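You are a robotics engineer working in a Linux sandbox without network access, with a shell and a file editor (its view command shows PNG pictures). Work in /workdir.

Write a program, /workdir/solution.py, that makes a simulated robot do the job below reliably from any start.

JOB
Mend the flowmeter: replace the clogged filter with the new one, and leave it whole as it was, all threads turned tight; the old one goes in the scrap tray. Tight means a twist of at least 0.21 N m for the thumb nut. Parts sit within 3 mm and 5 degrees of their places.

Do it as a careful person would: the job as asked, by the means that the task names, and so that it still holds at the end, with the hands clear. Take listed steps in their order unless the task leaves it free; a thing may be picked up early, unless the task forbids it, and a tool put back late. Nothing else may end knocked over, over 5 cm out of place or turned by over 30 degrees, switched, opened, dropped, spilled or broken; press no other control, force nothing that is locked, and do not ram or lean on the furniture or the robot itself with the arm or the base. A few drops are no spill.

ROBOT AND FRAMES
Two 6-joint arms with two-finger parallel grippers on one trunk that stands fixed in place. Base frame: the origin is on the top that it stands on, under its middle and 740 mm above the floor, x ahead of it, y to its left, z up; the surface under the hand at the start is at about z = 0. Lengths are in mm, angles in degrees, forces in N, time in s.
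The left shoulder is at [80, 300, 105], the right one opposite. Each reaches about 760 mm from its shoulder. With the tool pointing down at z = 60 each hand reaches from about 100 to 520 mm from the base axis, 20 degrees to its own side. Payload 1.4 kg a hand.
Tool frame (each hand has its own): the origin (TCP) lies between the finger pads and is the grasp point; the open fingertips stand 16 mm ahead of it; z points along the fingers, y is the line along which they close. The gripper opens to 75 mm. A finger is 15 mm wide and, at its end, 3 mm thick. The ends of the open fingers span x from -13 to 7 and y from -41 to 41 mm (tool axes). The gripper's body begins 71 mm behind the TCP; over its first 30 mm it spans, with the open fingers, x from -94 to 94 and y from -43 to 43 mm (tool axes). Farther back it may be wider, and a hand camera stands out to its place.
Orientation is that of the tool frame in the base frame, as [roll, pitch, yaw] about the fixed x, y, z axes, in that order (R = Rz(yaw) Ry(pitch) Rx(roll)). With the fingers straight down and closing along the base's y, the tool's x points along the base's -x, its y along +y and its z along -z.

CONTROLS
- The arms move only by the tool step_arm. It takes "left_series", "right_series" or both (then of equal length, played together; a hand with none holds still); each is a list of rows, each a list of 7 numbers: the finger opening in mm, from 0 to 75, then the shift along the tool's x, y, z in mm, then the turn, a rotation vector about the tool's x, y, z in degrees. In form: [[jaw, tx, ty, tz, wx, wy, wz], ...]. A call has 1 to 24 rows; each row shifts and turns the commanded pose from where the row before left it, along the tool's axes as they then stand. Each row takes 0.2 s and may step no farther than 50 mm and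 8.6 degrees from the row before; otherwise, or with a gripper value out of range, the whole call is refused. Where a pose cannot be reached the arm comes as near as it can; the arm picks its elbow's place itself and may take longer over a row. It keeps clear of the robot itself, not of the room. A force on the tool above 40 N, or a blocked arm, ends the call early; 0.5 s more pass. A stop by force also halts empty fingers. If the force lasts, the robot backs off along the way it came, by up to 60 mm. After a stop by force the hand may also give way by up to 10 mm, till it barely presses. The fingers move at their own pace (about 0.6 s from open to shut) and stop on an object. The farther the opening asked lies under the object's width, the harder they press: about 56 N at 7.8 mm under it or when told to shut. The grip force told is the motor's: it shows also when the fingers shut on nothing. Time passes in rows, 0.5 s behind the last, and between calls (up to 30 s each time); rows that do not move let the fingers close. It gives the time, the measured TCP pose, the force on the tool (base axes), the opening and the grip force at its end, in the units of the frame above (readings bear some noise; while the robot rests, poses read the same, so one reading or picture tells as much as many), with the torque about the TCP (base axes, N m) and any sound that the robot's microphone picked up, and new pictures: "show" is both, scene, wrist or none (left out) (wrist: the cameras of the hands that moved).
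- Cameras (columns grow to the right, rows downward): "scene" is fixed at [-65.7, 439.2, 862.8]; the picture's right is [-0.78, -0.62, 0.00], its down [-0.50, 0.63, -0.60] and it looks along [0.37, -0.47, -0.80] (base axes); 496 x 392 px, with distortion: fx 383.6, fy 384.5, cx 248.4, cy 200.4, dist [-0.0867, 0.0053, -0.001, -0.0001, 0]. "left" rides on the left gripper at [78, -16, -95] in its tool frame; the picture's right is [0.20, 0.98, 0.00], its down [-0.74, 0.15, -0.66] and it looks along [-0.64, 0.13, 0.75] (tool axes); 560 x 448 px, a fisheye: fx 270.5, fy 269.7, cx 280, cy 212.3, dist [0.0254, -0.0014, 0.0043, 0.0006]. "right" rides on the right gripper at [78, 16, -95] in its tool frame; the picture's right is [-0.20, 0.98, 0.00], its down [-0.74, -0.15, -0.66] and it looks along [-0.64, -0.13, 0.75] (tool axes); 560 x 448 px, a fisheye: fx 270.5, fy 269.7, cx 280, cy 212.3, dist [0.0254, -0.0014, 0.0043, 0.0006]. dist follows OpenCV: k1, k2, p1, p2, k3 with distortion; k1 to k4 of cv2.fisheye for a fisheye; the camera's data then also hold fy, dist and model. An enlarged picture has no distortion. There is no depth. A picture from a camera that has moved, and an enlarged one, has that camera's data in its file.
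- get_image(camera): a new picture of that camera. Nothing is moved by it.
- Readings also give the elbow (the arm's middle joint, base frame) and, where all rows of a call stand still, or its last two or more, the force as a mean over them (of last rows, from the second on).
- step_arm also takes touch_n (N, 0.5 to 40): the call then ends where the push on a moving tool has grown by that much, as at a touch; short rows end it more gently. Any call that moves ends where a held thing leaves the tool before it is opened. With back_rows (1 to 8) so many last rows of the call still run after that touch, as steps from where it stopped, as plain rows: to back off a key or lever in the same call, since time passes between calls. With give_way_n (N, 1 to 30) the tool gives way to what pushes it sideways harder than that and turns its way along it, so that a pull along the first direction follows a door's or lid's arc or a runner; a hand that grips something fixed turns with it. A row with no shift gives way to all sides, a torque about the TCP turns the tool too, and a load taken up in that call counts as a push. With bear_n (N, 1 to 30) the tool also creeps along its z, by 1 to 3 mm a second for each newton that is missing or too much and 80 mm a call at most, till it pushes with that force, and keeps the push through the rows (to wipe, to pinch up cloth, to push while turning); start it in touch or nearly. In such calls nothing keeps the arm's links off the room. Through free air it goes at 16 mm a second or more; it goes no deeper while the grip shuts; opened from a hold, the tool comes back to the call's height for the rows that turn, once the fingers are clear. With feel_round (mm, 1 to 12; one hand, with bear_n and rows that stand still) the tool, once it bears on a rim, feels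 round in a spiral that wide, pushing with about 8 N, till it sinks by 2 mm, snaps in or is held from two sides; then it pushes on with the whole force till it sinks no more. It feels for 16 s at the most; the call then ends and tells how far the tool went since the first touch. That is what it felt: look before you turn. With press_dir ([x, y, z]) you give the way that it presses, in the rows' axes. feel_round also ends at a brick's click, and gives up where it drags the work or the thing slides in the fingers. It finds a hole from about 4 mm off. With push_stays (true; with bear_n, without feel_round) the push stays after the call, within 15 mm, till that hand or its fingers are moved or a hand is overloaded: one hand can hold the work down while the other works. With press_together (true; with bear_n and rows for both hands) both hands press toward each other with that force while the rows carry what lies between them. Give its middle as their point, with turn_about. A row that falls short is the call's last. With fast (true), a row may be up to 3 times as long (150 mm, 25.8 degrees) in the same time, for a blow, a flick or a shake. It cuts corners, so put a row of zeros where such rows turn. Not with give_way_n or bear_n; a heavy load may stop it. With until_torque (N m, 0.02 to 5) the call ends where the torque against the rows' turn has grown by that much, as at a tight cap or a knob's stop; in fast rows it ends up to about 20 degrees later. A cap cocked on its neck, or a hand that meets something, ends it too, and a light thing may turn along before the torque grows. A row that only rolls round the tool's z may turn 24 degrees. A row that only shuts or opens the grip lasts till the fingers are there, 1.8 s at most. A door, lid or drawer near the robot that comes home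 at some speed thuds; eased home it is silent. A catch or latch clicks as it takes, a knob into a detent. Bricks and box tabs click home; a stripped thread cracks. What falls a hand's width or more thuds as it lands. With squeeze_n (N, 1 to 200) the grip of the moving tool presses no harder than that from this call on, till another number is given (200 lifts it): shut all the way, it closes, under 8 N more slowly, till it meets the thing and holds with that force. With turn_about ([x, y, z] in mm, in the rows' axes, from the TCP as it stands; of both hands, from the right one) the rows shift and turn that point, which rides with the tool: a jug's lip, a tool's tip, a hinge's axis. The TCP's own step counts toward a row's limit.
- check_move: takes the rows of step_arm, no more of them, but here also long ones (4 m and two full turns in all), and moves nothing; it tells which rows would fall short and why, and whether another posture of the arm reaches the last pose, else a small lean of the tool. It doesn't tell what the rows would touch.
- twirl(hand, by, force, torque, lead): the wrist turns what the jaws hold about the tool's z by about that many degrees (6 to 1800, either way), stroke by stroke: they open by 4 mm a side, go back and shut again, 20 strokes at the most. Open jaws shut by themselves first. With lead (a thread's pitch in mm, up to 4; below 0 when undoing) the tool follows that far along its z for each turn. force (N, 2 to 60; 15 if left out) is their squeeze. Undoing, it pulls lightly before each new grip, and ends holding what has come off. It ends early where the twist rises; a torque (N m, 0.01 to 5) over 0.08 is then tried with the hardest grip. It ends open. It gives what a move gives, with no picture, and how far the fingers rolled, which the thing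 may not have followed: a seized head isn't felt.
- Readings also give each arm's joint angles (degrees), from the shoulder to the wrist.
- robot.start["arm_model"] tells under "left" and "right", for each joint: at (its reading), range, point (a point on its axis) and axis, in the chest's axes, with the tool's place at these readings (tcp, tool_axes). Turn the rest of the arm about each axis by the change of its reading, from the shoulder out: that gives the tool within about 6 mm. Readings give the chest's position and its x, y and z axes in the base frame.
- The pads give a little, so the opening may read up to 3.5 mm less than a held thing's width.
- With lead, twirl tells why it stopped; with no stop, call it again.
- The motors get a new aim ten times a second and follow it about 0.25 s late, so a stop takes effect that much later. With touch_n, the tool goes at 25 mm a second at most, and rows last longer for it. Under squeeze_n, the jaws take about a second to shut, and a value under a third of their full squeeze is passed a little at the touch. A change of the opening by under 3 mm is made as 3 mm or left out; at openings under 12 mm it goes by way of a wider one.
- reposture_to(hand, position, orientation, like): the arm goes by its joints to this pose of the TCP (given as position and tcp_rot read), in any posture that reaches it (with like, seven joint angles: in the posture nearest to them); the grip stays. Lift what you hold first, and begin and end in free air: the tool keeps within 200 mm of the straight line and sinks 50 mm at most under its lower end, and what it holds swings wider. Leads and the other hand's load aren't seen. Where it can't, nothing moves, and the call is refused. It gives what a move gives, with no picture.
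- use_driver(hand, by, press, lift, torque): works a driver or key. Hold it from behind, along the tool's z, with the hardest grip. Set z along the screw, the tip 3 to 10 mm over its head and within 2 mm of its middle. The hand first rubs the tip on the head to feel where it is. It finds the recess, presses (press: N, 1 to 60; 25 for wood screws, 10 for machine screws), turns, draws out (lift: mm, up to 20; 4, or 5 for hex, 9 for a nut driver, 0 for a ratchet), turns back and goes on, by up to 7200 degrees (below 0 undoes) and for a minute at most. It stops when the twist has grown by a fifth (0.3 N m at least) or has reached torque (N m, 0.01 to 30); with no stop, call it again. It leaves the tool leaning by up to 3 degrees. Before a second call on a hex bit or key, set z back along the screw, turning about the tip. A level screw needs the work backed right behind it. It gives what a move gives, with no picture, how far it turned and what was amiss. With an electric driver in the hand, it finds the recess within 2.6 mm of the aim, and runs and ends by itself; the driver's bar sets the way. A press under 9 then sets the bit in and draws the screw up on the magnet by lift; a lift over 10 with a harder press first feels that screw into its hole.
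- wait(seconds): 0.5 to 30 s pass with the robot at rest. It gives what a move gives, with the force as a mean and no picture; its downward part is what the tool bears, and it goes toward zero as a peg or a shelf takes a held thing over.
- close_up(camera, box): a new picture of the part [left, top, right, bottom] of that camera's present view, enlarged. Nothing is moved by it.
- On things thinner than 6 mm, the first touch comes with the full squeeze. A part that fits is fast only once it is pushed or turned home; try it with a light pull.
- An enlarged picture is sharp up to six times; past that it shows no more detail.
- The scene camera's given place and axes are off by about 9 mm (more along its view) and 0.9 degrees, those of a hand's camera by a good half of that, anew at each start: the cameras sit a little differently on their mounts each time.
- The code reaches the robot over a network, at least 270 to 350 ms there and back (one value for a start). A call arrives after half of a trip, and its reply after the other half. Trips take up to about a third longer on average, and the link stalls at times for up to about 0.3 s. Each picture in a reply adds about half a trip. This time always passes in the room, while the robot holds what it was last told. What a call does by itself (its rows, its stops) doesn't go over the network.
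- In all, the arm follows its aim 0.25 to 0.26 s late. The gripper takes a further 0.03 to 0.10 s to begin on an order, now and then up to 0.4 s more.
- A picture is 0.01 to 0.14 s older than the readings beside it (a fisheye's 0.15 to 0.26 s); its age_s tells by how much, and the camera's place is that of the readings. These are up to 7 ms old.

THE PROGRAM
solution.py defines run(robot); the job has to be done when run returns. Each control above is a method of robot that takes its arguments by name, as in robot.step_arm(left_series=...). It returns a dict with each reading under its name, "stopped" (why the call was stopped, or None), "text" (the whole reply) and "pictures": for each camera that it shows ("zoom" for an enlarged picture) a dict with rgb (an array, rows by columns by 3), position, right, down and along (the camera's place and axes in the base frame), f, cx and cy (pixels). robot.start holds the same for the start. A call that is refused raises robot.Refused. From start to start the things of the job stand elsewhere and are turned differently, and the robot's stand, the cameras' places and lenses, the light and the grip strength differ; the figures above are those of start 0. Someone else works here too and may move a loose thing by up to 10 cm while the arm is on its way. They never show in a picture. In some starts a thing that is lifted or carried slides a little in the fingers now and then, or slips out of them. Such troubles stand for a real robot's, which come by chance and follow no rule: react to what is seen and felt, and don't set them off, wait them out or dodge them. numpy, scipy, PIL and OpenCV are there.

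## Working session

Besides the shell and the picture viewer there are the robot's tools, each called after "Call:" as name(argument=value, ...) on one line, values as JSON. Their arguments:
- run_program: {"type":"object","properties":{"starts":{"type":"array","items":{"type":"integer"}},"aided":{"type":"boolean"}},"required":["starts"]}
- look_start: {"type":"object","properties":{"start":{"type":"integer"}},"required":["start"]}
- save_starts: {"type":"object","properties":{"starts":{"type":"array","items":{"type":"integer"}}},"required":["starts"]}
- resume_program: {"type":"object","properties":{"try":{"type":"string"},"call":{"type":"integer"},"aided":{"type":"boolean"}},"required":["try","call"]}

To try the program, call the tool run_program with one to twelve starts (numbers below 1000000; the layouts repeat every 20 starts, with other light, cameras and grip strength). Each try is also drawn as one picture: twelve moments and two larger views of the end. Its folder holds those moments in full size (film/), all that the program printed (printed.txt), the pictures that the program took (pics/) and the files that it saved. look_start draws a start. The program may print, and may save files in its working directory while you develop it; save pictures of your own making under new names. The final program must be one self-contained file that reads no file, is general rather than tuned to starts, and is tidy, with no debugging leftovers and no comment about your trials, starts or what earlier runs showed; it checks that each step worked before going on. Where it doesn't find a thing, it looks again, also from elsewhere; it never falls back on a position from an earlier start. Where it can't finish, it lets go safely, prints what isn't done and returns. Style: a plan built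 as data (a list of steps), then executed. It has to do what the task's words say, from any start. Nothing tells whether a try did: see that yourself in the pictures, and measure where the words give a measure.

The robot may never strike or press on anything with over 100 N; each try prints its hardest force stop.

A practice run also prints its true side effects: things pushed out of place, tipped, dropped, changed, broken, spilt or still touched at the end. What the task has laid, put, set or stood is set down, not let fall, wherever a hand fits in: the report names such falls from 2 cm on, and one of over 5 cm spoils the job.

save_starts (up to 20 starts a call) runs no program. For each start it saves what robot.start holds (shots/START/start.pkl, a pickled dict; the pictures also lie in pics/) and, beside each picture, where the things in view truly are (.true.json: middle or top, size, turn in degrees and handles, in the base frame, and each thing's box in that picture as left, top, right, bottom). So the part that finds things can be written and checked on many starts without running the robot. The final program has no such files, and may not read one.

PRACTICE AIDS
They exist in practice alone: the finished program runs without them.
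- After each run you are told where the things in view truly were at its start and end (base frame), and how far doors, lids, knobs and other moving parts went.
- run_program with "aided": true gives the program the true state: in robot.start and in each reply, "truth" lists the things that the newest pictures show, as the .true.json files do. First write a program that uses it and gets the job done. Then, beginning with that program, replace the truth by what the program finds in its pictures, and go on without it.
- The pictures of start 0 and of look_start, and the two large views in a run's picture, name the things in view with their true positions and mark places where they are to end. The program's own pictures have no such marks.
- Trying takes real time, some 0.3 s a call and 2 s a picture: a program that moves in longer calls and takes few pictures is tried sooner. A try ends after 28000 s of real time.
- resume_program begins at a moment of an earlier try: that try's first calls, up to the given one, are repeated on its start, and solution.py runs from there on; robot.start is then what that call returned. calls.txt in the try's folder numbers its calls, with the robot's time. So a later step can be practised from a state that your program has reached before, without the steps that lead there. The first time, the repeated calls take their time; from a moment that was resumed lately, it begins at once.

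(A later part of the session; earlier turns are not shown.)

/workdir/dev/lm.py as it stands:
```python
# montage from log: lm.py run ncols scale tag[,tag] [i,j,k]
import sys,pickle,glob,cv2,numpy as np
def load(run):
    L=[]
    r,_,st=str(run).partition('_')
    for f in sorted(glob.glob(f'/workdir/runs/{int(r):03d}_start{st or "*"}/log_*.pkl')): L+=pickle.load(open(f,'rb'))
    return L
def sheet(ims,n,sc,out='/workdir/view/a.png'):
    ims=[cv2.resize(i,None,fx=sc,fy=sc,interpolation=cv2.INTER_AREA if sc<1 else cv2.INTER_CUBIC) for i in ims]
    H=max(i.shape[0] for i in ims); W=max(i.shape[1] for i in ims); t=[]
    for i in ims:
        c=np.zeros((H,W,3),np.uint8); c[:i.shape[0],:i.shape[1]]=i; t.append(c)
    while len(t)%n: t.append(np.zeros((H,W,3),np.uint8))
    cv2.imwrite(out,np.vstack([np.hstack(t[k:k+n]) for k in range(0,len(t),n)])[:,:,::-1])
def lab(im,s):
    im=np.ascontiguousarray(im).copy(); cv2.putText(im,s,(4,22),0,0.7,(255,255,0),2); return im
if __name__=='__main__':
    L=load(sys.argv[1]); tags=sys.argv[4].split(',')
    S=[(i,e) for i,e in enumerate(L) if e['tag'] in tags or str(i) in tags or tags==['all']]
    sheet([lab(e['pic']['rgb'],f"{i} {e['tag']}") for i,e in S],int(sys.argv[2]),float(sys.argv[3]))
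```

```bash
cd /workdir; cat src/1_geometry.py src/3_models.py
```

```text
"""Replaces the clogged filter of the flowmeter.

Lengths are in mm and angles in degrees, except in twists, whose turns are in radians. Poses are
4 x 4 matrices. The world frame stands on the table under the middle of the meter, with x toward
the outlet. Things are found by fitting the outlines of simple solids to the pictures; the same
fits calibrate each arm against the meter. plan(), at the end, lists the steps.
"""
import re
from dataclasses import dataclass, field, replace
from functools import cache

import cv2
import numpy as np
from scipy.ndimage import binary_closing, distance_transform_edt, gaussian_filter1d, map_coordinates
from scipy.spatial import ConvexHull
from scipy.spatial.transform import Rotation


class Failed(Exception):
    """A step could not be done."""


class OutOfReach(Failed):
    """Neither hand can do what is asked."""


class Lost(Failed):
    """The held part has left the fingers."""


# ---------------------------------------------------------------- geometry

def turn(vector):
    return cv2.Rodrigues(np.asarray(vector, float))[0]


def rx(angle):
    return turn([np.radians(angle), 0, 0])


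def ry(angle):
    return turn([0, np.radians(angle), 0])


def rz(angle):
    return turn([0, 0, np.radians(angle)])


def frame(position=(0, 0, 0), axes=np.eye(3)):
    pose = np.eye(4)
    pose[:3, :3], pose[:3, 3] = axes, position
    return pose


def inverse(pose):
    return frame(-pose[:3, :3].T @ pose[:3, 3], pose[:3, :3].T)


def apply(pose, points):
    return np.asarray(points, float) @ pose[:3, :3].T + pose[:3, 3]


def raised(pose, height):
    return frame([0, 0, height]) @ pose


def twist(vector):
    return frame(vector[:3], turn(vector[3:]))


def untwist(pose):
    return np.r_[pose[:3, 3], Rotation.from_matrix(pose[:3, :3]).as_rotvec()]


def length(vector):
    return np.linalg.norm(vector, axis=-1)


def unit(vector):
    return vector / np.maximum(length(vector), 1e-9)[..., None]


def bearing(vector):
    return np.degrees(np.arctan2(vector[1], vector[0]))


def polar(radius, angle):
    return radius * rz(angle)[:2, 0]


def wrapped(angle, period=360):
    return (angle + period / 2) % period - period / 2


def lean(pose):
    """The angle between a pose's z axis and the vertical."""
    return np.degrees(np.arccos(np.clip(pose[2, 2], -1, 1)))


def level(pose):
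    """The pose stood upright."""
    return frame(pose[:3, 3], rz(bearing(pose[:, 0])))


def spread(mm, degrees):
    """The information matrix of a twist that is known to these standard deviations."""
    return np.diag(np.r_[np.broadcast_to(mm, 3), np.radians(np.broadcast_to(degrees, 3))] ** -2.0)


def line(start, end, step=10):
    """Poses along the straight way from one pose to another, the first left out."""
    shift, swing = end[:3, 3] - start[:3, 3], untwist(inverse(start) @ end)[3:]
    count = int(max(length(shift) / step, np.degrees(length(swing)) / 8)) + 1
    return [frame(start[:3, 3] + shift * s, start[:3, :3] @ turn(swing * s)) for s in np.arange(1, count + 1) / count]


def reach_pose(tips, heading, tilt):
    """The tool with its fingertips at a point, tilted from straight down toward a heading."""
    axes = rz(heading) @ ry(180 - tilt)
    return frame(np.asarray(tips, float) - axes @ FINGERTIPS, axes)


# ---------------------------------------------------------------- the arms' build

FINGERTIPS = np.array([1.5, 0, 16])
HAND_CAMERA = np.array([78, 0, -95])
FOOT = {"left": np.array([60, 300, 105.0]), "right": np.array([60, -300, 105.0])}
JOINT_LOW = np.array([-148, -88, 40, -88, -88, -118.0])
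JOINT_HIGH = np.array([148, 118, 175, 88, 88, 118.0])
UPPER_ARM, FOREARM = 264, np.array([-60, 0, 245])
SHOULDER, WRIST, HAND = 20, 74, np.array([44, 0, 166.3])


def forward(joints):
    """The tool's pose, from the foot of the arm."""
    axes = rz(joints[0])
    position = axes[:, 0] * SHOULDER
    for angle, link in zip(joints[1:4], ([0, 0, UPPER_ARM], FOREARM, [0, 0, WRIST])):
        axes = axes @ ry(angle)
        position = position + axes @ link
    axes = axes @ rx(joints[4]) @ rz(joints[5])
    return frame(position + axes @ HAND, axes)


def backward(pose):
    """The joint angles for a tool pose from the foot of the arm, or None if it is too far."""
    wrist = apply(pose, -HAND)
    swing = bearing(wrist)
    axes = rz(-swing) @ pose[:3, :3]
    yaw = np.degrees(np.arcsin(np.clip(-axes[1, 2], -1, 1)))
    pitch = np.degrees(np.arctan2(axes[0, 2], axes[2, 2])) % 360
    roll = bearing((ry(pitch) @ rx(yaw)).T @ axes[:, 0])
    x, _, z = rz(-swing) @ wrist - ry(pitch)[:, 2] * WRIST - [SHOULDER, 0, 0]
    forearm = length(FOREARM)
    cosine = (x * x + z * z - UPPER_ARM ** 2 - forearm ** 2) / (2 * UPPER_ARM * forearm)
    if abs(cosine) > 1:
        return None
    bend = np.arccos(cosine)
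    shoulder = bearing([z, x]) - bearing([UPPER_ARM + forearm * cosine, forearm * np.sin(bend)])
    elbow = np.degrees(bend) + bearing([FOREARM[2], -FOREARM[0]])
    return np.array([swing, shoulder, elbow, pitch - shoulder - elbow, yaw, roll])


# ---------------------------------------------------------------- shapes of things

def box(xs, ys, zs):
    return [(x, y, z) for x in xs for y in ys for z in zs]


# Cross-sections of a finger from tip to root, with y counted from the face of its pad.
FINGER = np.array([[(7, 0, 16), (7, 2.72, 16), (-5.6, 2.45, 16), (-5.6, 0, 16)],
                   [(7.1, 0, -11.2), (7.1, 7.5, -11.2), (-28.8, 4.5, -11.2), (-28.8, 0.75, -11.2)],
                   [(7.3, 3, -54), (7.3, 25.1, -54), (-65.2, 15, -54), (-65.2, 1.9, -54)]])


def hand_solids(gap):
    fingers = [Block((FINGER[k:k + 2].reshape(-1, 3) + [0, gap / 2 + 0.16, 0]) * [1, side, 1], BLACK)
               for side in (-1, 1) for k in (0, 1)]
    return fingers + [Block(box((-94, 10), (-75, 75), (-52, -95)), UNKNOWN, edges=False)]


def hand_points(gap):
    """Points on the fingers, the gripper's body and its camera, for checking clearance."""
    sections = np.vstack([np.linspace(FINGER[0], FINGER[1], 7), np.linspace(FINGER[1], FINGER[2], 8)[1:]])
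    finger = np.linspace(sections, np.roll(sections, 1, 1), 4, endpoint=False).reshape(-1, 3) + [0, gap / 2, 0]
    body = box(np.linspace(-94, 10, 8), np.linspace(-43, 43, 7), [-71]) + box([-94], (-30, 0, 30), [-52])
    camera = box(np.linspace(10, 70, 4), (-20, 0, 20), [-90]) + box((62, 78, 94), (-32, -11, 11, 32), (-80, -110))
    return np.vstack([finger, finger * [1, -1, 1], body, camera])


STUD_ANGLES = (0, 120, 240)
STUDS = [polar(68, angle) for angle in STUD_ANGLES]
DISC_TOP, LUG_TOP, STUD_TOP = 56, 62, 84.5
PITCH, THREAD_TOP = 1.25, 70
BODY = [Block([(sx * x, sy * y, z) for sx in (-1, 1) for sy in (-1, 1)
               for x, y, z in ((90.6, 90.6, 0), (95, 90.6, 4.4), (90.6, 95, 4.4),
                               (95, 90.6, 45.6), (90.6, 95, 45.6), (90.6, 90.6, 50))], BLUE),
        Round(89.85, 50, DISC_TOP, METAL, shaded=True),
        Block(box((-18, 18), (-122, 122), (0, 5)), UNKNOWN, edges=False),
        Block(box((90, 130), (-18, 18), (6, 44)), UNKNOWN, edges=False),
        Block(box((-95.5, -90), (-80, 80), (11, 36)), UNKNOWN, edges=False)]
BODY += [Round(4, DISC_TOP, STUD_TOP, UNKNOWN, stud, edges=False) for stud in STUDS]
NUT = [Round(14, 5, 15.8, BRASS), Round(9, 0, 5, BRASS)]
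NOZZLE = [Round(29, 0, 74, METAL, shaded=True)] + [Round(14, 0, 6, METAL, stud, shaded=True) for stud in STUDS]
NOZZLE += [Block(box((25, 60), (-11.2, 11.2), (0, 6)), METAL, shaded=True).moved(frame(axes=rz(angle)))
           for angle in STUD_ANGLES]
STRAIGHTENER = [Round(24, 4, 34, TEAL, shaded=True), Round(20.3, 30, 34.02, METAL)]
NEW_FILTER = [Round(24, 0.6, 27.2, YELLOW, shaded=True)]
OLD_FILTER = [Round(24, 22, 27.2, DIRT, shaded=True), Round(23.5, 0.6, 22, BLACK)]
TRAY_FLOOR = 4
TRAY = [Block(box((-74, 74), (-59, 59), (0, TRAY_FLOOR)), RED)]
TRAY += [Block([(out - dx, end * (along - dy), z) for end in (-1, 1)
                for dx, dy, z in ((0, 5, 40), (5, 0, 40), (9, 0, 40), (7, 7, 0), (10, 7, 0))], RED).moved(frame(axes=rz(angle)))
         for out, along, angle in ((81, 66, 0), (66, 81, 90), (81, 66, 180), (66, 81, 270))]
POSTS = [Round(42, 0, 150, UNKNOWN, foot[:2], edges=False) for foot in FOOT.values()]
POSTS += [Round(55, 0, 700, UNKNOWN, edges=False)]


UPRIGHT, LYING, INVERTED = 0, 90, 180  # a lying part has its foot toward x


def tumbled(shape, posture):
    """The solids of a round part in a posture."""
    if posture == UPRIGHT:
        return shape
    height, radius = max(solid.top for solid in shape), shape[0].radius
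    if posture == INVERTED:
        return [replace(solid, bottom=height - solid.top, top=height - solid.bottom) for solid in shape]
    return [Block([(height / 2 - z, *(polar(solid.radius, angle) + [0, radius])) for angle in range(0, 360, 15)
                   for z in (solid.bottom, solid.top)], solid.paint) for solid in shape]


@dataclass(eq=False)
class Part:
    """A thing on the table. Its frame lies under its middle; its first solid is the one to grip."""
    name: str
    shape: list  # its solids when it stands upright
    pose: np.ndarray = None
    fixed: bool = False  # it sits fast in its place in the meter
    period: float = 0  # of its symmetry, if it is not round
    seat: tuple = None  # where it comes to rest when it is let down into the meter
    bay: np.ndarray = None  # the pose in which it waits while the meter is open
    entry: float = 0  # the height over its seat from which it is guided
    keep_yaw: bool = False
    waist: float = 0  # the height of the fingertips that grip it standing
    squeeze: float = 20
    face: tuple = None  # two radii, and the posture in which its top is plain between them
    dropped: bool = False  # its posture is in doubt

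    def __post_init__(self):
        self.assume(UPRIGHT)

    def assume(self, posture):
        self.posture, self.solids = posture, tumbled(self.shape, posture)
        self.points = np.vstack([solid.corners for solid in self.solids])
        self.height, self.radius = self.points[:, 2].max(), length(self.points[:, :2]).max()

    @property
    def width(self):
        return 2 * self.shape[0].radius

    @property
    def gap(self):
        return min(self.width + 12, 75)

    @property
    def grip_height(self):
        return self.width / 2 - 4 if self.posture == LYING else self.waist

    @property
    def over_seat(self):
        return length(self.pose[:2, 3] - self.seat[:2]) < 6

    def placed(self):
        return [solid.moved(self.pose) for solid in self.solids]

    def way_up(self, picture, top):
        """The posture of the standing part, judged from its upper face, whose pose in the camera is given."""
        if self.face is None:
            return UPRIGHT
        *radii, plain = self.face
        spokes = [[(*polar(radius, angle), 0) for radius in np.arange(*radii, 0.5)] for angle in range(0, 360, 10)]
        return plain if picture.pattern(apply(top, spokes)) < 0.125 else INVERTED - plain

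    def is_at(self, place, within=2.5):
        return length(self.pose[:2, 3] - place[:2]) < within and abs(self.pose[2, 3] - place[2]) < within


def clearance(points, solids):
    """The least distance of points (of each set of them, if there are several) from solids and the table."""
    return np.min([points[..., 2]] + [solid.distance(points) for solid in solids], 0).min(-1)
```

```bash
cd /workdir; cat src/2_vision.py
```

```text
# ---------------------------------------------------------------- pictures and solids

GREEN, BLUE, METAL, BRASS, YELLOW, TEAL, BLACK, RED, DIRT, UNKNOWN = range(10)
PAINTS = np.array([[100, 165, 130], [80, 130, 200], [185, 182, 186], [185, 155, 70], [225, 195, 65],
                   [45, 115, 115], [52, 52, 50], [170, 62, 52], [100, 82, 60], [128, 128, 128]], float)
HUES = np.array([GREEN, BLUE, METAL, YELLOW, YELLOW, TEAL, DIRT, RED, DIRT, UNKNOWN])  # what each paint passes for
DARK = (BLACK, DIRT)
SHADED = 16  # added to the paint of a wall that is darker than the top beside it


def tint(rgb):
    """Red and blue against green, and brightness, on a log scale."""
    log = np.log(rgb + 14.0)
    return np.stack([log[..., 0] - log[..., 1], log[..., 2] - log[..., 1], log.mean(-1)], -1)


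class Picture:
    def __init__(self, data):
        self.rgb = np.asarray(data["rgb"], np.float32)
        self.size = np.array(self.rgb.shape[1::-1])
        self.focal = np.array([data["f"], data.get("fy", data["f"])])
        self.middle = np.array([data["cx"], data["cy"]]) - 0.5
        self.fisheye = data.get("model") == "fisheye"
        self.dist = np.asarray(data.get("dist", np.zeros(5)), float)
        u, _, v = np.linalg.svd(np.array([data["right"], data["down"], data["along"]]).T)
        self.pose = frame(data["position"], u @ v)

    def project(self, points):
        """The pixels of points in the camera's frame."""
        k = self.dist
        if self.fisheye:
            radius = np.maximum(length(points[..., :2]), 1e-9)
            angle = np.arctan2(radius, points[..., 2])
            bent = angle * np.polyval(np.r_[k[3::-1], 1], np.minimum(angle ** 2, 2))
            plane = points[..., :2] * (bent / radius)[..., None]
        else:
            plane = points[..., :2] / np.maximum(points[..., 2:], 1e-3)
            square = np.minimum((plane ** 2).sum(-1, keepdims=True), 2)
            skew = k[[3, 2]]
            plane = plane * (np.polyval([k[4], k[1], k[0], 1], square) + 2 * (plane @ skew)[..., None]) + square * skew
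        return plane * self.focal + self.middle

    def rays(self, pixels):
        """The directions of pixels in the camera's frame."""
        guess = (np.asarray(pixels, float) - self.middle) / self.focal
        for _ in range(6):
            angle = np.maximum(length(guess), 1e-9)[..., None]
            sides = [guess * np.sin(angle) / angle, np.cos(angle)] if self.fisheye else [guess, np.ones_like(angle)]
            rays = np.concatenate(sides, -1)
            guess = guess + 0.9 * np.clip((pixels - self.project(rays)) / self.focal, -0.3, 0.3)
        return unit(rays)

    def shows(self, pixels, border=3):
        inside = ((pixels > border) & (pixels < self.size - 1 - border)).all(-1)
        return inside & (length((pixels - self.middle) / self.focal) < 1.04) if self.fisheye else inside

    def colours(self, pixels):
        """The colours at a two-dimensional array of pixels."""
        return cv2.remap(self.rgb, pixels.astype(np.float32), None, cv2.INTER_LINEAR, borderMode=cv2.BORDER_REPLICATE)

    def pattern(self, points):
        """The sharpest change of brightness that is typical of rows of points in the camera's frame."""
        light = tint(self.colours(self.project(points)))[..., 2]
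        return np.percentile(abs(light[:, 2:] - light[:, :-2]).max(1), 65)

    def hues(self, points):
        """The hue that shows at each of a two-dimensional array of points in the camera's frame."""
        pixels = self.project(points)
        red, blue, light = np.moveaxis(tint(self.colours(pixels)), -1, 0)
        hue, colour, bright = np.degrees(np.arctan2(blue, red)) % 360, np.hypot(red, blue), light > 4.3
        grey = colour < np.where(bright, 0.14, 0.22)
        rules = [(~self.shows(pixels) | (points[..., 2] < 0.3 * length(points)), UNKNOWN),
                 (grey & bright, METAL), (grey, DIRT), ((hue < 20) | (hue > 328), RED), (hue < 95, UNKNOWN),
                 (hue < 165, BLUE), ((hue < 192) & (colour > 0.5), TEAL), (hue < 250, GREEN),
                 ((hue < 296) & bright & (colour > 0.3), YELLOW)]
        return np.select(*zip(*rules), DIRT)


@dataclass
class Round:
    """An upright cylinder."""
    radius: float
    bottom: float
    top: float
    paint: int
    at: np.ndarray = field(default_factory=lambda: np.zeros(2))
    edges: bool = True
    shaded: bool = False

    @property
    def corners(self):
        return np.array([[*(self.at + polar(radius, angle)), z] for radius in (self.radius / 3, self.radius)
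                         for angle in range(0, 360, 30) for z in (self.bottom, self.top)])

    def moved(self, pose):
        x, y, z = apply(pose, [*self.at, 0])
        return replace(self, at=np.array([x, y]), bottom=self.bottom + z, top=self.top + z)

    def distance(self, points):
        beyond = np.stack([length(points[..., :2] - self.at) - self.radius, points[..., 2] - self.top])
        return np.where((beyond > 0).all(0), np.hypot(*beyond), beyond.max(0))

    def hit(self, eye, rays):
        """How far each ray goes to the surface, and whether it meets a wall there."""
        off = eye[:2] - self.at
        a, b = (rays[:, :2] ** 2).sum(1) + 1e-12, rays[:, :2] @ off
        square = b * b - a * (off @ off - self.radius ** 2)
        root = np.sqrt(np.maximum(square, 0))
        ends = (np.array([[self.bottom], [self.top]]) - eye[2]) / np.where(abs(rays[:, 2]) < 1e-9, 1e-9, rays[:, 2])
        wall, cap = (-b - root) / a, ends.min(0)
        enter, leave = np.maximum(wall, cap), np.minimum((root - b) / a, ends.max(0))
        return np.where((square > 0) & (enter < leave) & (enter > 0), enter, np.inf), wall > cap

    def outline(self, eye, spacing):
        """Points on the edges that face the eye, each with the edge's direction."""
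        angles = np.linspace(0, 2 * np.pi, int(np.clip(2 * np.pi * self.radius / spacing, 12, 240)), endpoint=False)
        out = np.c_[np.cos(angles), np.sin(angles)]
        off, rows = eye[:2] - self.at, []
        for z, open_end in ((self.bottom, eye[2] < self.bottom), (self.top, eye[2] > self.top)):
            rim = np.c_[self.at + self.radius * out, np.full(len(out), z), -out[:, 1], out[:, 0], 0 * angles]
            rows.extend(rim[(out @ off > self.radius) | open_end])
        if length(off) > self.radius:
            side = np.degrees(np.arccos(self.radius / length(off)))
            for angle in (bearing(off) - side, bearing(off) + side):
                foot = self.at + polar(self.radius, angle)
                rows.extend([*foot, z, 0, 0, 1] for z in np.arange(self.bottom + spacing / 2, self.top, spacing))
        return np.reshape(rows, (-1, 6))


class Block:
    """The convex hull of some corners."""

    def __init__(self, corners, paint, edges=True, shaded=False):
        self.corners, self.paint, self.edges, self.shaded = np.array(corners, float), paint, edges, shaded
        hull = ConvexHull(self.corners)
        self.faces, self.walls = hull.equations, hull.equations[:, 2] < 0.9
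        self.links = np.array([(i, j, *np.delete(hull.simplices[i], k))
                               for i, around in enumerate(hull.neighbors) for k, j in enumerate(around) if i < j])

    def moved(self, pose):
        return Block(apply(pose, self.corners), self.paint, self.edges, self.shaded)

    def distance(self, points):
        return (points @ self.faces[:, :3].T + self.faces[:, 3]).max(-1)

    def hit(self, eye, rays):
        slope = rays @ self.faces[:, :3].T
        depth = -(self.faces @ np.r_[eye, 1]) / np.where(abs(slope) < 1e-9, 1e-9, slope)
        entries = np.where(slope <= -1e-9, depth, -np.inf)
        enter, leave = entries.max(1), np.where(slope > -1e-9, depth, np.inf).min(1)
        return np.where((enter < leave) & (enter > 0), enter, np.inf), self.walls[entries.argmax(1)]

    def outline(self, eye, spacing):
        facing, rows = (self.faces @ np.r_[eye, 1] > 0) * (1 + (self.walls & self.shaded)), []
        for _, _, i, j in self.links[facing[self.links[:, 0]] != facing[self.links[:, 1]]]:
            edge = self.corners[j] - self.corners[i]
            steps = np.arange(spacing / 2, length(edge), spacing)
            rows.extend(np.c_[self.corners[i] + np.outer(steps, unit(edge)), np.tile(unit(edge), (len(steps), 1))])
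        return np.reshape(rows, (-1, 6))


def cast(bodies, rays):
    """The depth and the paint that each ray meets among (solids, pose in the camera) pairs."""
    depth, paint = np.full(len(rays), np.inf), np.full(len(rays), GREEN)
    for solids, pose in bodies:
        eye, local = inverse(pose)[:3, 3], rays @ pose[:3, :3]
        for solid in solids:
            reach, wall = solid.hit(eye, local)
            nearer = reach < depth
            depth[nearer], paint[nearer] = reach[nearer], solid.paint + SHADED * (wall[nearer] & solid.shaded)
    return depth, paint


# ---------------------------------------------------------------- fitting outlines

class Outline:
    """The places where a body at a pose should show a change of colour in a picture."""

    def __init__(self, picture, solids, pose, others):
        eye = inverse(pose)[:3, 3]
        spacing = 5 * max(length(eye), 60) / picture.focal[0]
        edges = [(solid.outline(eye, spacing), solid.paint) for solid in solids if solid.edges]
        rows = np.vstack([np.c_[edge, np.full(len(edge), paint)] for edge, paint in edges])
        seen = apply(pose, rows[:, :3])
        rows = rows[picture.shows(picture.project(seen), 5) & (seen[:, 2] > 5)]
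        points, own = rows[:, :3], rows[:, 6]
        pixels = picture.project(apply(pose, points))
        along = unit(picture.project(apply(pose, points + 0.05 * rows[:, 3:6])) - pixels)
        normals = along[:, ::-1] * [-1, 1]
        probes = pixels + np.array([-2.5, -0.4, 0, 0.4, 2.5])[:, None, None] * normals
        depth, paint = (a.reshape(5, -1) for a in cast([(solids, pose)] + others, picture.rays(probes.reshape(-1, 2))))
        keep = (depth[2] > length(apply(pose, points)) - 2.5) & (paint != UNKNOWN).all(0) & (paint[1] != paint[3])
        keep &= (paint[[1, 3]] % SHADED == own).any(0)
        for far, near, other in (paint[[0, 1, 3]], paint[[4, 3, 1]]):
            keep &= (far == near) | ((near == other + SHADED) & (far == BLUE))
        self.picture, self.pose = picture, pose
        self.points, self.pixels, self.normals = points[keep], pixels[keep], normals[keep]
        self.before, self.after = paint[1][keep], paint[3][keep]

    def scan(self, reach):
        """Across each edge: the offsets, the colours there, and how well their change fits."""
        offsets = np.arange(-reach - 4, reach + 4.01, 0.5)
        pixels = self.pixels[:, None] + offsets[:, None] * self.normals[:, None]
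        along = (self.normals[:, ::-1] * [1, -1])[:, None]
        colours = np.mean([self.picture.colours(pixels + k * along) for k in (-1.5, -0.5, 0.5, 1.5)], 0)
        before, after = self.before % SHADED, self.after % SHADED
        wanted = tint(PAINTS[after]) - tint(PAINTS[before])
        wanted[:, 2] *= np.isin(before, DARK) | np.isin(after, DARK)
        wanted[:, 2] += 0.45 * (before == after) * np.sign(self.before - self.after)
        change = 7.5 * gaussian_filter1d(tint(colours), 2.4, axis=1, order=1, mode="nearest")
        match = (change * wanted[:, None]).sum(-1) / (wanted ** 2).sum(-1)[:, None]
        stray = length((change - match[..., None] * wanted[:, None])[..., :2]) / length(wanted)[:, None]
        score = np.clip(match - 0.3 * stray, -0.15, 1) + 0.5 * np.tanh(length(change) / 0.3)
        return offsets, colours, score * self.picture.shows(pixels, 1)

    def errors(self, reach):
        """How many pixels off each edge is seen, and whether it is seen at all."""
        offsets, colours, score = self.scan(reach)
        score = score * ((score >= np.roll(score, 1, 1)) & (score >= np.roll(score, -1, 1)) & (abs(offsets) <= reach))
        best = np.argmax(score * np.exp(-(offsets / reach) ** 2), 1)
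        rows = np.arange(len(best))
        window = colours[rows[:, None], np.clip(best[:, None] + np.arange(-6, 7), 0, len(offsets) - 1)]
        first = window[:, :3].mean(1, keepdims=True)
        step = window[:, -3:].mean(1, keepdims=True) - first
        level = ((window - first) * step).sum(-1) / ((step ** 2).sum(-1) + 1e-6)
        return offsets[best] + 0.5 * (0.5 - np.clip(level[:, 2:-2], -0.2, 1.2)).sum(1), score[rows, best] > 0.25

    def best_shift(self, reach):
        """The shift in the picture that puts most of the outline on fitting edges."""
        offsets, _, score = self.scan(reach * 1.3)
        score = gaussian_filter1d(np.clip(score - 0.2, 0, 0.9), 2 + reach / 6, axis=1)
        shifts = np.mgrid[-reach:reach:41j, -reach:reach:41j].reshape(2, -1).T
        shifts = shifts[length(shifts) <= reach]
        index = np.round((shifts @ self.normals.T - offsets[0]) * 2).astype(int)
        votes = score[np.arange(len(score)), index].sum(1)
        return shifts[np.argmax(votes * (1 - 0.25 * (length(shifts) / reach) ** 2))]

    def slopes(self):
        """How each edge moves across itself with a twist of the body."""
        steps = np.diag([1e-2] * 3 + [1e-4] * 3)
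        moved = [self.picture.project(apply(self.pose @ twist(step), self.points)) for step in steps]
        return ((np.array(moved) - self.pixels) * self.normals).sum(-1).T / steps.diagonal()


@dataclass
class Fit:
    pose: np.ndarray
    information: np.ndarray = None
    share: float = 0.0  # of the outline that lies on edges of the picture
    count: int = 0

    @property
    def merit(self):
        return self.share * self.count


def fit(picture, solids, guess, others, known, search):
    """Fits a body's pose in the camera, starting from a guess that is up to `search` pixels off."""
    def refined(pose, reaches):
        for reach in reaches:
            outline = Outline(picture, solids, pose, others)
            if len(outline.points) < 12:
                return Fit(guess)
            (errors, seen), slopes = outline.errors(reach), outline.slopes()
            so_far, step = untwist(inverse(guess) @ pose), np.zeros(6)
            for width in reach / np.array([2, 3, 4, 4]):
                weights = seen / (1 + ((errors - slopes @ step) / width) ** 2) ** 2 / (1.2 if reach > 3 else 0.8) ** 2
                information = slopes.T @ (slopes * weights[:, None])
                step = np.linalg.solve(information + known, slopes.T @ (weights * errors) - known @ so_far)
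            pose = pose @ twist(step)
        good = seen & (abs(errors - slopes @ step) < np.sqrt(max(picture.focal[0] / 270, 1)))
        return Fit(pose, information, good.mean(), good.sum())

    starts, first = [guess], Outline(picture, solids, guess, others)
    if len(first.points) >= 12 and search > 6:
        middle = first.pixels.mean(0)
        rays = picture.rays(np.array([middle, middle + first.best_shift(search)]))
        starts.append(frame(axes=turn(np.cross(*rays))) @ guess)
    reaches = [reach for reach in (12, 8) if reach < 0.6 * search] + [5, 4, 3, 2.5]
    return max((refined(start, reaches) for start in starts), key=lambda found: found.merit)


# ---------------------------------------------------------------- searching the table

CELL = 5
GRID = np.mgrid[-650:651:CELL, -650:651:CELL].transpose(1, 2, 0).astype(float)
TABLE = np.pad(GRID, ((0, 0), (0, 0), (0, 1)))


def from_above(solids, places=GRID):
    """The height and the paint of what is uppermost at each place."""
    eye = 1e5
    rays = unit(np.c_[places.reshape(-1, 2), np.full(places.size // 2, -eye)])
    depth, paint = cast([(solids, frame([0, 0, -eye]))], rays)
    return np.maximum(eye + depth * rays[:, 2], 0).reshape(places.shape[:-1]), (paint % SHADED).reshape(places.shape[:-1])


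def likely_poses(picture, view, solids, yaws, ground=(), odds=1):
    """The poses, best first, at which a standing body would show its colours amid those of the ground."""
    @cache
    def hues(height):
        return picture.hues(apply(view, np.dstack([GRID, floor + height])))

    def count(mask, seen):
        return cv2.filter2D(np.float32(seen), -1, np.float32(mask), borderType=cv2.BORDER_CONSTANT)

    floor, backdrop = from_above(ground)
    reach = int(max(length(solid.corners[:, :2]).max() for solid in solids) / CELL) + 5
    middle, scores = slice(len(GRID) // 2 - reach, len(GRID) // 2 + reach + 1), []
    for yaw in yaws:
        height, paint = from_above([solid.moved(frame(axes=rz(yaw))) for solid in solids], GRID[middle, middle])
        height = np.round(height / 12) * 12
        around = cv2.dilate(np.uint8(paint != GREEN), np.ones((7, 7))) & (paint == GREEN)
        score = count(around, (hues(0) == HUES[backdrop]) | (hues(height.max()) == HUES[backdrop])) / around.sum()
        for own in set(paint.ravel()) - {GREEN, UNKNOWN}:
            mask = paint == own
            score *= sum(count(mask & (height == z), hues(z) == HUES[own]) for z in set(height[mask])) / mask.sum()
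        scores.append(score * odds)
    best, poses = np.max(scores, 0), []
    while best.max() > max(0.08, np.max(scores) / 3) and len(poses) < 3:
        cell = np.unravel_index(best.argmax(), best.shape)
        poses.append(frame([*GRID[cell], floor[cell]], rz(yaws[np.argmax([score[cell] for score in scores])])))
        best[length(GRID - GRID[cell]) < reach * CELL] = 0
    return poses


class Camera:
    """A camera that stands still."""

    def __init__(self, robot, name):
        self.robot, self.name = robot, name
        self.lens = Picture(robot.start["pictures"][name])
        self.mount = inverse(self.lens.pose)

    @property
    def view(self):
        """The world in the camera's frame."""
        return self.mount

    def riders(self, *but):
        """The bodies that move with the camera."""
        return []

    def picture(self, around=None, radius=0):
        """The whole view, or a close-up of a ball round a point of the world."""
        if around is None:
            return Picture(self.robot.get_image(camera=self.name)["pictures"][self.name])
        point = apply(self.view, around)
        half = np.clip(radius * self.lens.focal[0] / length(point), 30, 170)
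        middle = np.clip(self.lens.project(point), half, self.lens.size - half)
        return self.close_up([*(middle - half), *(middle + half)])

    def close_up(self, corners):
        return Picture(self.robot.close_up(camera=self.name, box=[int(v) for v in corners])["pictures"]["zoom"])
```

```bash
cd /workdir; cat dev/w.py; ls runs | tail -30; cat dev/v.py | head -80
```

```text
# dev wrapper: logging, truth, state saving
import sys,pickle,time,functools
import main as M
from main import *
np.set_printoptions(precision=1,suppress=True,linewidth=200)
T00=time.time(); LOG=[]; OUT=open('trace.txt','w'); S=dict(calls=0,t=0,truth={},job=None,meter=None,depth=0)
def say(*a): print('%6.1f'%S['t'],' '*S['depth'],*a,file=OUT,flush=True)
class Spy:
    def __init__(s,robot): s.r=robot; s.start=robot.start; s.Refused=robot.Refused
    def __getattr__(s,n):
        f=getattr(s.r,n)
        def g(**kw):
            r=f(**kw); S['calls']+=1; S['t']=r.get('time_s',S['t'])
            if r.get('truth'): S['now']=r['truth']
            if r.get('stopped') or 'out of reach' in r['text']: say('!!',n,r['stopped'],[l for l in r['text'].split('\n') if not l.startswith(('right_','left_','chest','time'))])
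            elif 'sound' in r['text'] or 'heard' in r['text']: say('!!',[l for l in r['text'].split('\n') if not l.startswith(('right_','left_','chest','time'))])
            return r
        return g
def truth(part):
    if S['meter'] is None or 'now' not in S: return None
    L=[t for t in S['now'] if part.name.startswith(t['name']) and 'centre' in t]
    if not L: return None
    return L
def versus(part,pose):
    L=truth(part)
    if not L: return ''
    c=apply(pose,[17 if 'nozzle' in part.name else 0,0,20 if 'tray' in part.name else part.height/2])
    t=min(L,key=lambda t:length(np.array(t['centre'])-S['meter']-c))
    return 'err%s yaw %s tilt %s'%(c-(np.array(t['centre'])-S['meter']),t['yaw']+90,t['tilt'])
_fit=M.fit
def fit(picture,solids,guess,others,known,search):
    r=_fit(picture,solids,guess,others,known,search)
    LOG.append(dict(t=S['t'],pic={**picture.__dict__,'rgb':cv2.imencode('.jpg',picture.rgb.astype(np.uint8),[1,95])[1]},solids=solids,guess=guess,others=others,known=known,search=search,fit=r,who=sys._getframe(1).f_code.co_name))
    S['fit']='#%d share %.2f n %d'%(len(LOG)-1,r.share,r.count); return r
M.fit=fit
def hook(cls,name,after=None):
    f=getattr(cls,name)
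    def g(self,*a,**k):
        if not after: say(name,*[x.name for x in a if isinstance(x,Part)]); S['depth']+=1
        S['fit']=''; old=self.hand.pose if cls is Job else None
        try: r=f(self,*a,**k)
        except Exception as e: say('EXC',name,repr(e)); raise
        finally:
            if not after: S['depth']-=1
        o=after and after(self,r,old,*a)
        if o: say(name,*o)
        return r
    setattr(cls,name,g)
def d6(T): v=untwist(T); return np.r_[v[:3],np.degrees(v[3:])]
hook(Job,'look_at_meter',lambda j,r,old:(r,S['fit'],d6(inverse(old)@j.hand.pose)))
hook(Job,'sight',lambda j,r,old,p,c,*a:(p.name,c.name,r,S['fit'],'P%d'%p.posture,*((p.pose[:3,3],'%.1f'%bearing(p.pose[:,0]),versus(p,p.pose)) if r else ())))
hook(Job,'check_hold',lambda j,r,old,*a:(r,S['fit'],(j.hand.pose@j.hand.hold)[:3,3],'lean %.1f'%lean(j.hand.pose@j.hand.hold),'yaw %.1f'%bearing((j.hand.pose@j.hand.hold)[:,0]),'hold',j.hand.hold[:3,3],versus(j.hand.held,j.hand.pose@j.hand.hold)))
hook(Job,'best',lambda j,r,old,*a:(j.hand.side,r and np.hstack([x for x in r if np.ndim(x)<2])))
hook(Job,'spot_meter',lambda j,r,old,c:(c.name,r is not None,S['fit']))
hook(Job,'move_robot',lambda j,r,old,*a:(inverse(j.posts.pose)[:3,3],'%.1f'%bearing(inverse(j.posts.pose)[:,0]),S['meter']))
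hook(Hand,'allows',lambda h,r,old,*a:('no',) if not r else None)
for n in ('free_spot','tipping_site'): hook(Job,n,lambda j,r,old,*a:(r[:3,3],bearing(r[:,0]).round()))
hook(Job,'travel',lambda j,r,old,g,*a:(j.hand.side,apply(g,FINGERTIPS),'off',j.hand.pose[:3,3]-g[:3,3],'lag',j.hand.lag))
hook(Hand,'ease_down',lambda h,r,old,p,*a:(apply(p,FINGERTIPS),'off',h.pose[:3,3]-p[:3,3]))
hook(Hand,'slide',lambda h,r,old,p,*a:(apply(p,FINGERTIPS),'off',h.pose[:3,3]-p[:3,3],'F',h.sense('wrist_force')) if sys._getframe(2).f_code.co_name!='ease_down' else None)
hook(Hand,'move',lambda h,r,old,p,*a:('tz',h.sense('torque')[2],'gap',h.sense('finger_gap'),'yawlag %.1f'%wrapped(bearing(h.pose[:,1])-bearing(p[-1][:,1])),'off',h.pose[:3,3]-p[-1][:3,3],'F',h.sense('wrist_force')) if sys._getframe(2).f_code.co_name=='tighten' else None)
hook(Hand,'grip',lambda h,r,old,*a:(a,h.sense('finger_gap'),h.sense('grasp_force')))
hook(Hand,'synchronise',lambda h,r,old,*a:(h.lag,))
hook(Hand,'calibrate_mount',lambda h,r,old,*a:(r,S['fit']))
for n in 'locate use take_stance spin take put let_go tighten spot recover drop_out lies_at swing_back tip_over stand_up'.split(): hook(Job,n)
def cams(job): return job.hands+[job.scene]
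def mark(job,tag):
    rb=job.scene.robot
    for h in cams(job): h.robot=None
    pickle.dump((job,S['calls'],S['meter'],tag),open(f"state_{S['calls']}.pkl",'wb'))
    for h in cams(job): h.robot=rb
    say('== MARK',tag,'call',S['calls'],'rt %.0f'%(time.time()-T00))
def finish(): pickle.dump(LOG,open('fits.pkl','wb'))
def go(robot,resume=None,last=None,extra=None):
    rb=Spy(robot); first=0
    if resume:
        job,S['calls'],S['meter'],(first,_)=pickle.load(open(f'/workdir/runs/{resume[0]}/state_{resume[1]}.pkl','rb'))
        for h in cams(job): h.robot=rb
        fresh=Job(rb)
        for a,b in zip(job.parts+job.hands,fresh.parts+fresh.hands):
            for k,v in b.__dict__.items():
                if k not in a.__dict__ or k in ('shape','waist','squeeze','marks','face'): a.__dict__[k]=v
            if isinstance(a,Part): a.assume(a.posture)
    else:
        tr={t['name']:t for t in robot.start.get('truth') or []}
        if 'inlet nozzle' in tr: S['meter']=((np.array(tr['inlet nozzle']['centre'])-[17,0,93])/10).round()*10
        job=Job(rb)
    try:
        steps=plan(job)
        for i in range(first,last or len(steps)):
            mark(job,(i,steps[i][0]))
            if execute(job,steps[i:i+1]): print('NOT DONE',steps[i][0]); break
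        else: mark(job,(last,'end')); print('done t=%.0f'%S['t'])
        if extra: extra(job)
    finally: finish()
    return job
PICS=[]
def shot(job,tag,around=None,radius=60):
    h=job.hand; p=h.picture(around,radius)
    PICS.append(dict(tag=tag,pic={**p.__dict__,'rgb':p.rgb.astype(np.uint8)},view=h.view,mount=h.mount,gap=h.sense('finger_gap'),truth=S.get('now'),meter=S['meter'],hold=h.hold)); pickle.dump(PICS,open('shots.pkl','wb'))
def tour(job,tag,at,radius,views=((0,10,45),(60,25,35),(-60,25,35),(0,40,20))):
    h=job.hand; at=np.array(at,float)
    for swing,tilt,up in views:
        job.travel(h.eased(reach_pose(at+[0,0,up+radius/2],h.heading_to(at)+swing,tilt)))
        if length(at[:2])<120: job.look_at_meter()
        shot(job,tag,at,radius)
_pat=Picture.pattern
def pattern(p,pts): r=_pat(p,pts); say('pattern %.3f'%r); return r
Picture.pattern=pattern
def views(job,part,tag):
    job.locate(part); h=job.hand; solids=job.solids()
    tips=apply(part.pose,[0,0,part.height+30]); n=0
    for swing,tilt in ((0,10),(60,25),(-60,-10),(0,40),(-50,25),(70,-20)):
        pose=reach_pose(tips,h.heading_to(tips)+swing,tilt)
        if h.margin(pose)<3 or clearance(apply(pose,hand_points(h.jaw)),solids)<10 or not job.approachable(pose): continue
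        job.travel(pose); shot(job,(part.name,tag,swing,tilt),apply(part.pose,[0,0,part.height/2]),part.radius+part.height/2+9); PICS[-1].update(pose=part.pose,others=job.bodies(h,part))
    shot(job,(part.name,tag,'whole')); PICS[-1].update(pose=part.pose,others=job.bodies(h,part))
    job.rest(); c=job.scene
    for p in (c.picture(),c.picture(apply(part.pose,[0,0,part.height/2]),part.radius+part.height/2+30)):
        PICS.append(dict(tag=(part.name,tag,'scene'),pic={**p.__dict__,'rgb':p.rgb.astype(np.uint8)},view=c.view,pose=part.pose,others=job.bodies(c,part),truth=S.get('now'),meter=S['meter']))
    pickle.dump(PICS,open('shots.pkl','wb'))
    job.locate(part)
def inject(robot,odds,most=3):
    """dev only: lets held parts fall in mid-carry"""
    rng=np.random.default_rng(int(abs(robot.start['left_position'][0]*977+robot.start['right_position'][1]*131))+int(time.time())%1000); left=[most]; _t=Job.travel
    def travel(j,goal):
        h=j.hand; names=[f.f_code.co_name for f in (sys._getframe(k) for k in range(1,7))]
        if h.held and left[0] and 'recover' not in names and 'tip_over' not in names and rng.random()<odds.get(h.held.name.split()[1],0):
            left[0]-=1; P=line(h.aim,goal,10); P=P[rng.integers(len(P))].copy(); tip=apply(P,FINGERTIPS); tip[2]=rng.uniform(150,170) if length(tip[:2])<190 else rng.uniform(90,130)
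            _t(j,h.eased(reach_pose(tip,h.heading_to(tip)+rng.choice([-70,70]),rng.choice([-35,50]))))
            say('!! INJECTED DROP',h.held.name,(h.pose@h.hold)[:3,3],'lean %d'%lean(h.pose@h.hold)); w=h.held.width
            h.play([(w+14,h.command-h.lag)]); h.grip(0)
        _t(j,goal)
    Job.travel=travel
def inject2(robot,odds,most=3,seed=0):
    """dev only: lets held parts fall at a random row of their real way"""
    rng=np.random.default_rng(int(abs(robot.start['left_position'][0]*977+robot.start['right_position'][1]*131))+seed); left=[most]; _t=Job.travel; _r=Hand.run; due=[None]
    def travel(j,goal):
        h=j.hand; names=[f.f_code.co_name for f in (sys._getframe(k) for k in range(1,7))]
        if h.held and left[0] and 'recover' not in names and 'tip_over' not in names and rng.random()<odds.get(h.held.name.split()[1],0):
            due[0]=rng.uniform(0,1); left[0]-=1
        try: _t(j,goal)
        finally: due[0]=None
    def run(h,steps,learn=0.0,**kw):
        if due[0] is not None and h.held:
            rise=sys._getframe(2).f_code.co_name=='rise'; u=due[0]
            if not rise or u<0.25:
                k=int(len(steps)*(u*4 if rise else max(u-0.25,0)/0.75 if u>=0.25 else u)); due[0]=None; w=h.held.width
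                P=h.model(steps[k][1])@h.hold; say('!! INJECTED DROP',h.held.name,P[:3,3],'lean %d'%lean(P),'row',k,'of',len(steps))
                h.play(steps[:k]+[(min(w+12,75),a) for _,a in steps[k:k+2]]+[(min(w+12,75),steps[k:k+2][-1][1])]); h.grip(0)
        return _r(h,steps,learn,**kw)
    Job.travel=travel; Hand.run=run
032_start26
032_start27
032_start29
032_start32
032_start35
032_start38
033_start40
033_start41
033_start42
033_start43
033_start44
033_start45
033_start46
033_start47
033_start48
033_start49
033_start50
033_start51
034_start52
034_start53
034_start54
034_start55
034_start56
034_start57
034_start58
034_start59
034_start60
034_start61
034_start62
034_start63
# viewing helpers: python3 dev/v.py shots RUN ncols scale tags | fits RUN ncols scale i,j,k
import sys,pickle,glob; sys.path.insert(0,'/workdir/dev')
from main import *
from lm import sheet,lab
np.set_printoptions(precision=2,suppress=True,linewidth=200)
Block.shaded=False; Block.__getattr__=lambda s,n: s.faces[:,2]<0.9 if n=='walls' else object.__getattribute__(s,n)
def rundir(run):
    r,_,st=str(run).partition('_'); return sorted(glob.glob(f'/workdir/runs/{int(r):03d}_start{st or "*"}'))[0]
def pic(d):
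    p=Picture.__new__(Picture); p.__dict__.update(d); p.rgb=(cv2.imdecode(p.rgb,1) if p.rgb.ndim<3 else p.rgb).astype(np.float32); return p
def shots(run): return [{**e,'pic':pic(e['pic'])} for e in pickle.load(open(rundir(run)+'/shots.pkl','rb'))]
def fits(run): return pickle.load(open(rundir(run)+'/fits.pkl','rb'))
def P16(u): return tuple(int(round(x*16)) for x in u)
def overlay(p,solids,pose,others,im=None):
    im=np.ascontiguousarray(p.rgb.astype(np.uint8)) if im is None else im
    o=Outline(p,solids,pose,others)
    if len(o.points)>1:
        e,seen=o.errors(2.5); good=seen&(abs(e)<np.sqrt(max(p.focal[0]/270,1)))
        for u,s,g in zip(o.pixels,seen,good): cv2.circle(im,P16(u),20,(0,255,0) if g else (255,0,0) if s else (255,0,255),-1,cv2.LINE_AA,4)
    return im
def ring(p,view,r,z,at=(0,0),im=None,col=(255,0,0),n=48):
    im=np.ascontiguousarray(p.rgb.astype(np.uint8)) if im is None else im
    for u in p.project(apply(view,[[*(np.array(at)+polar(r,a)),z] for a in np.linspace(0,360,n,endpoint=False)])): cv2.circle(im,P16(u),12,col,-1,cv2.LINE_AA,4)
    return im
if __name__=='__main__':
    what,run,n,sc,tags=sys.argv[1:6]; tags=tags.split(',')
    if what=='shots': sheet([lab(e['pic'].rgb.astype(np.uint8),f"{i} {e['tag']}") for i,e in enumerate(shots(run)) if e['tag'] in tags or str(i) in tags or tags==['all']],int(n),float(sc))
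    else: sheet([lab(overlay(pic(e['pic']),e['solids'],e['fit'].pose,e['others']),"%d %s %.2f"%(i,e['who'],e['fit'].share)) for i,e in enumerate(fits(run)) if str(i) in tags or e['who'] in tags],int(n),float(sc))
```

```bash
cd /workdir; grep -n "held back\|INJECT\|!!" runs/034_start56/trace.txt | cut -c1-220; n=$(grep -n "left the tool" runs/034_start56/trace.txt | head -1 | cut -d: -f1); sed -n "$((n-5)),$((n+75))p" runs/034_start56/trace.txt | grep -v "allows\|use$\|look_at_meter True" | cut -c1-170
```

```text
122: 394.1   !! step_arm stopped in row 11 (left hand): the held thing left the tool; the commanded pose is now the measured one ["left joints allow a turn about the tool's z of: [160.0, -90.0]", 'stopped in row 11 (left
211: 544.8    EXC ease_down Failed('the right hand is held back')
212: 544.8    EXC tip_over Failed('the right hand is held back')
213: 544.8   EXC stand_up Failed('the right hand is held back')
241: 591.0    EXC ease_down Failed('the right hand is held back')
242: 591.0    EXC tip_over Failed('the right hand is held back')
243: 591.0   EXC stand_up Failed('the right hand is held back')
271: 637.1    EXC ease_down Failed('the right hand is held back')
272: 637.1    EXC tip_over Failed('the right hand is held back')
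273: 637.1   EXC stand_up Failed('the right hand is held back')
301: 683.0    EXC ease_down Failed('the right hand is held back')
302: 683.0    EXC tip_over Failed('the right hand is held back')
303: 683.0   EXC stand_up Failed('the right hand is held back')
331: 729.6    EXC ease_down Failed('the right hand is held back')
332: 729.6    EXC tip_over Failed('the right hand is held back')
333: 729.6   EXC stand_up Failed('the right hand is held back')
 382.4   slide [-33.4  59.   87.1] off [-0.2  0.5 -3.3] F [-2.9, 1.2, -2.3]
 385.1   slide [-33.4  59.   95.6] off [ 0.3  1.6 -3. ] F [0.3, -0.6, -0.9]
 386.9   slide [-33.4  59.  104.1] off [ 0.2 -0.3 -0.6] F [0.3, 0.5, -0.3]
 386.9  put
 388.3   check_hold True #45 share 1.00 n 112 [-33.3  59.1  98.4] lean 0.6 yaw 0.1 hold [ 2.6 -0.  21.5] err[-0.3  0.2  0.3] yaw 145.0 tilt 0
 394.1   !! step_arm stopped in row 11 (left hand): the held thing left the tool; the commanded pose is now the measured one ["left joints allow a turn about the tool's z
 394.1   EXC move Lost('the thumb nut 2 slipped from the fingers')
 394.1   EXC travel Lost('the thumb nut 2 slipped from the fingers')
 394.1   EXC put Lost('the thumb nut 2 slipped from the fingers')
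 394.1  recover
 396.5   synchronise [ 0.   0.1 -0.2  0.1  0.   0. ]
 398.1   grip (75,) 74.9 0.0
 398.1   locate thumb nut 2
 398.1    best left [40]
 400.3    travel left [-60.9  11.3 101.8] off [-0.1  0.1  1.9] lag [ 0.   0.2 -0.  -0.   0.  -0.1]
 401.7    sight thumb nut 2 left False #60 share 0.08 n 14 P0
 401.7    spot thumb nut 2
 401.7     pattern 0.626
 401.7     sight thumb nut 2 left True #74 share 0.59 n 44 P180 [-70.9 -31.3  56.5] 43.6 err[ 0.1 -0.3  0.4] yaw -61.0 tilt 180
 401.7    best left [20]
 414.0    travel left [-70.9 -31.3 101.8] off [-1.  -0.4 -0.8] lag [-0.1 -0.1 -0.1  0.1 -0.3 -0.1]
 415.4    pattern 0.421
 415.4    sight thumb nut 2 left True #89 share 0.47 n 62 P180 [-71.4 -31.1  56.4] 43.6 err[-0.4 -0.1  0.3] yaw -61.0 tilt 180
 415.4  locate thumb nut 2
 415.4   best left [20]
 422.7   travel left [-71.4 -31.1 102.2] off [ 0.8 -0.4  2.8] lag [-0.1 -0.3  0.1 -0.1 -0.4 -0. ]
 424.1   sight thumb nut 2 left True #91 share 0.86 n 148 P180 [-71.2 -30.9  56.2] 43.6 err[-0.2  0.1  0.1] yaw -61.0 tilt 180
 424.1  lies_at thumb nut 2
 424.1   sight thumb nut 2 left True #93 share 0.82 n 141 P180 [-71.1 -31.   56.3] 43.6 err[-0.1  0.   0.2] yaw -61.0 tilt 180
 424.1   locate thumb nut 2
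 424.1    best left [20]
 429.4    travel left [-71.1 -31.  102.1] off [-0.6  0.8  3. ] lag [-0.1 -0.2  0.  -0.1 -0.4 -0.1]
 430.8    sight thumb nut 2 left True #95 share 0.82 n 140 P180 [-71.  -31.1  56.3] 43.6 err[ 0.  -0.1  0.2] yaw -61.0 tilt 180
 430.8  stand_up thumb nut 2
 440.3   travel left [-196.8  395.9  169.2] off [-0.5 -0.3  1.3] lag [ 0.   0.2 -0.4  0.3 -0.   0.1]
 440.3   tipping_site [-155. -120.    0.] 141.0
 440.3   take thumb nut 2
 440.3    best left [  5.  -48.4 -63.6]
 444.5    grip (40,) 40.0 0.1
 450.8    travel left [-71.  -31.1  89.1] off [0.6 1.  3.3] lag [-0.1  0.2 -0.1 -0.   0.   0.1]
 452.2    sight thumb nut 2 left True #97 share 0.79 n 110 P180 [-70.9 -31.4  55.8] 43.6 err[ 0.1 -0.4 -0.3] yaw -61.0 tilt 180
 456.8    ease_down [-70.9 -31.4  62.3] off [-0.2 -0.5  0.7]
 458.8    grip (0, 20) 26.6 15.8
 460.2    slide [-70.9 -31.4  73.3] off [ 0.7 -0.4 -3.8] F [-1.4, 0.0, -0.9]
 461.3    slide [-70.9 -31.4  75.3] off [-0.1 -0.8 -3.5] F [-3.4, 2.8, -2.1]
 461.3   put
 462.6    check_hold True #98 share 0.88 n 113 [-69.7 -32.4  66.6] lean 0.9 yaw 44.0 hold [ 1.4 -0.  21.9] err[ 1.2  0.6 -0.5] yaw -61.0 tilt 180
 467.6    travel left [-155.2 -119.5   22.9] off [ 2.1 -0.2  2.8] lag [-0.1 -0.1  0.1 -0.  -0.  -0.1]
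 469.0    check_hold True #99 share 0.91 n 122 [-154.3 -119.8   17. ] lean 0.2 yaw 28.6 hold [ 1.4 -0.1 21.9] err[ 1.7 -0.8 -0.1] yaw -77.0 tilt 179
 474.1    slide [-155.1 -119.5    9.9] off [ 0.4 -0.  -1.3] F [1.1, -3.2, -1.0]
 474.1    ease_down [-155.1 -119.5    9.9] off [ 0.4 -0.  -1.3]
 475.6    slide [-155.1 -119.5    4.9] off [ 0.4 -0.5  1.4] F [1.6, -4.6, -0.6]
 476.8    slide [-155.1 -119.5    1.3] off [-0.7 -0.7  4.8] F [0.0, -0.3, -1.8]
 477.8    slide [-155.1 -119.5    5. ] off [-0.7 -0.5  1.1] F [2.1, -1.6, 0.2]
 477.8    let_go thumb nut 2
 479.0     grip (40,) 39.4 0.0
 480.2   locate thumb nut 2
 480.2    best left [0]
 482.7    travel left [-155.7 -120.5   46.1] off [ 0.2 -1.6  2.2] lag [-0.1 -0.4  0.1 -0.  -0.1 -0.1]
 484.1    sight thumb nut 2 left True #100 share 0.93 n 162 P180 [-155.9 -119.7    0.5] 28.2 err[ 1.1 -0.7  0.4] yaw -77.0 tilt 180
 484.1   tip_over thumb nut 2
 493.7     travel left [-196.7  395.8  169.1] off [ 1.3 -0.   1.8] lag [ 0.1 -0.3 -0.2  0.2 -0.   0.2]
 494.7     grip (75,) 74.9 0.2
 496.2     travel right [-199.1 -609.8  175. ] off [-1.   0.6  0.9] lag [ 0.  -0.3  0.3  0.1 -0.2 -0.1]
 496.2     calibrate_mount True #103 share 0.89 n 144
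 504.7     travel right [-42.6 -55.6 175. ] off [-0.3 -3.1  0.9] lag [ 0.2  0.2 -0.4  0.3 -0.1 -0.1]
 510.8     travel right [ 23.6 -55.2 165. ] off [-1.3  0.9 -3.2] lag [ 0.1  0.1 -0.5  0.3 -0.1 -0.2]
```

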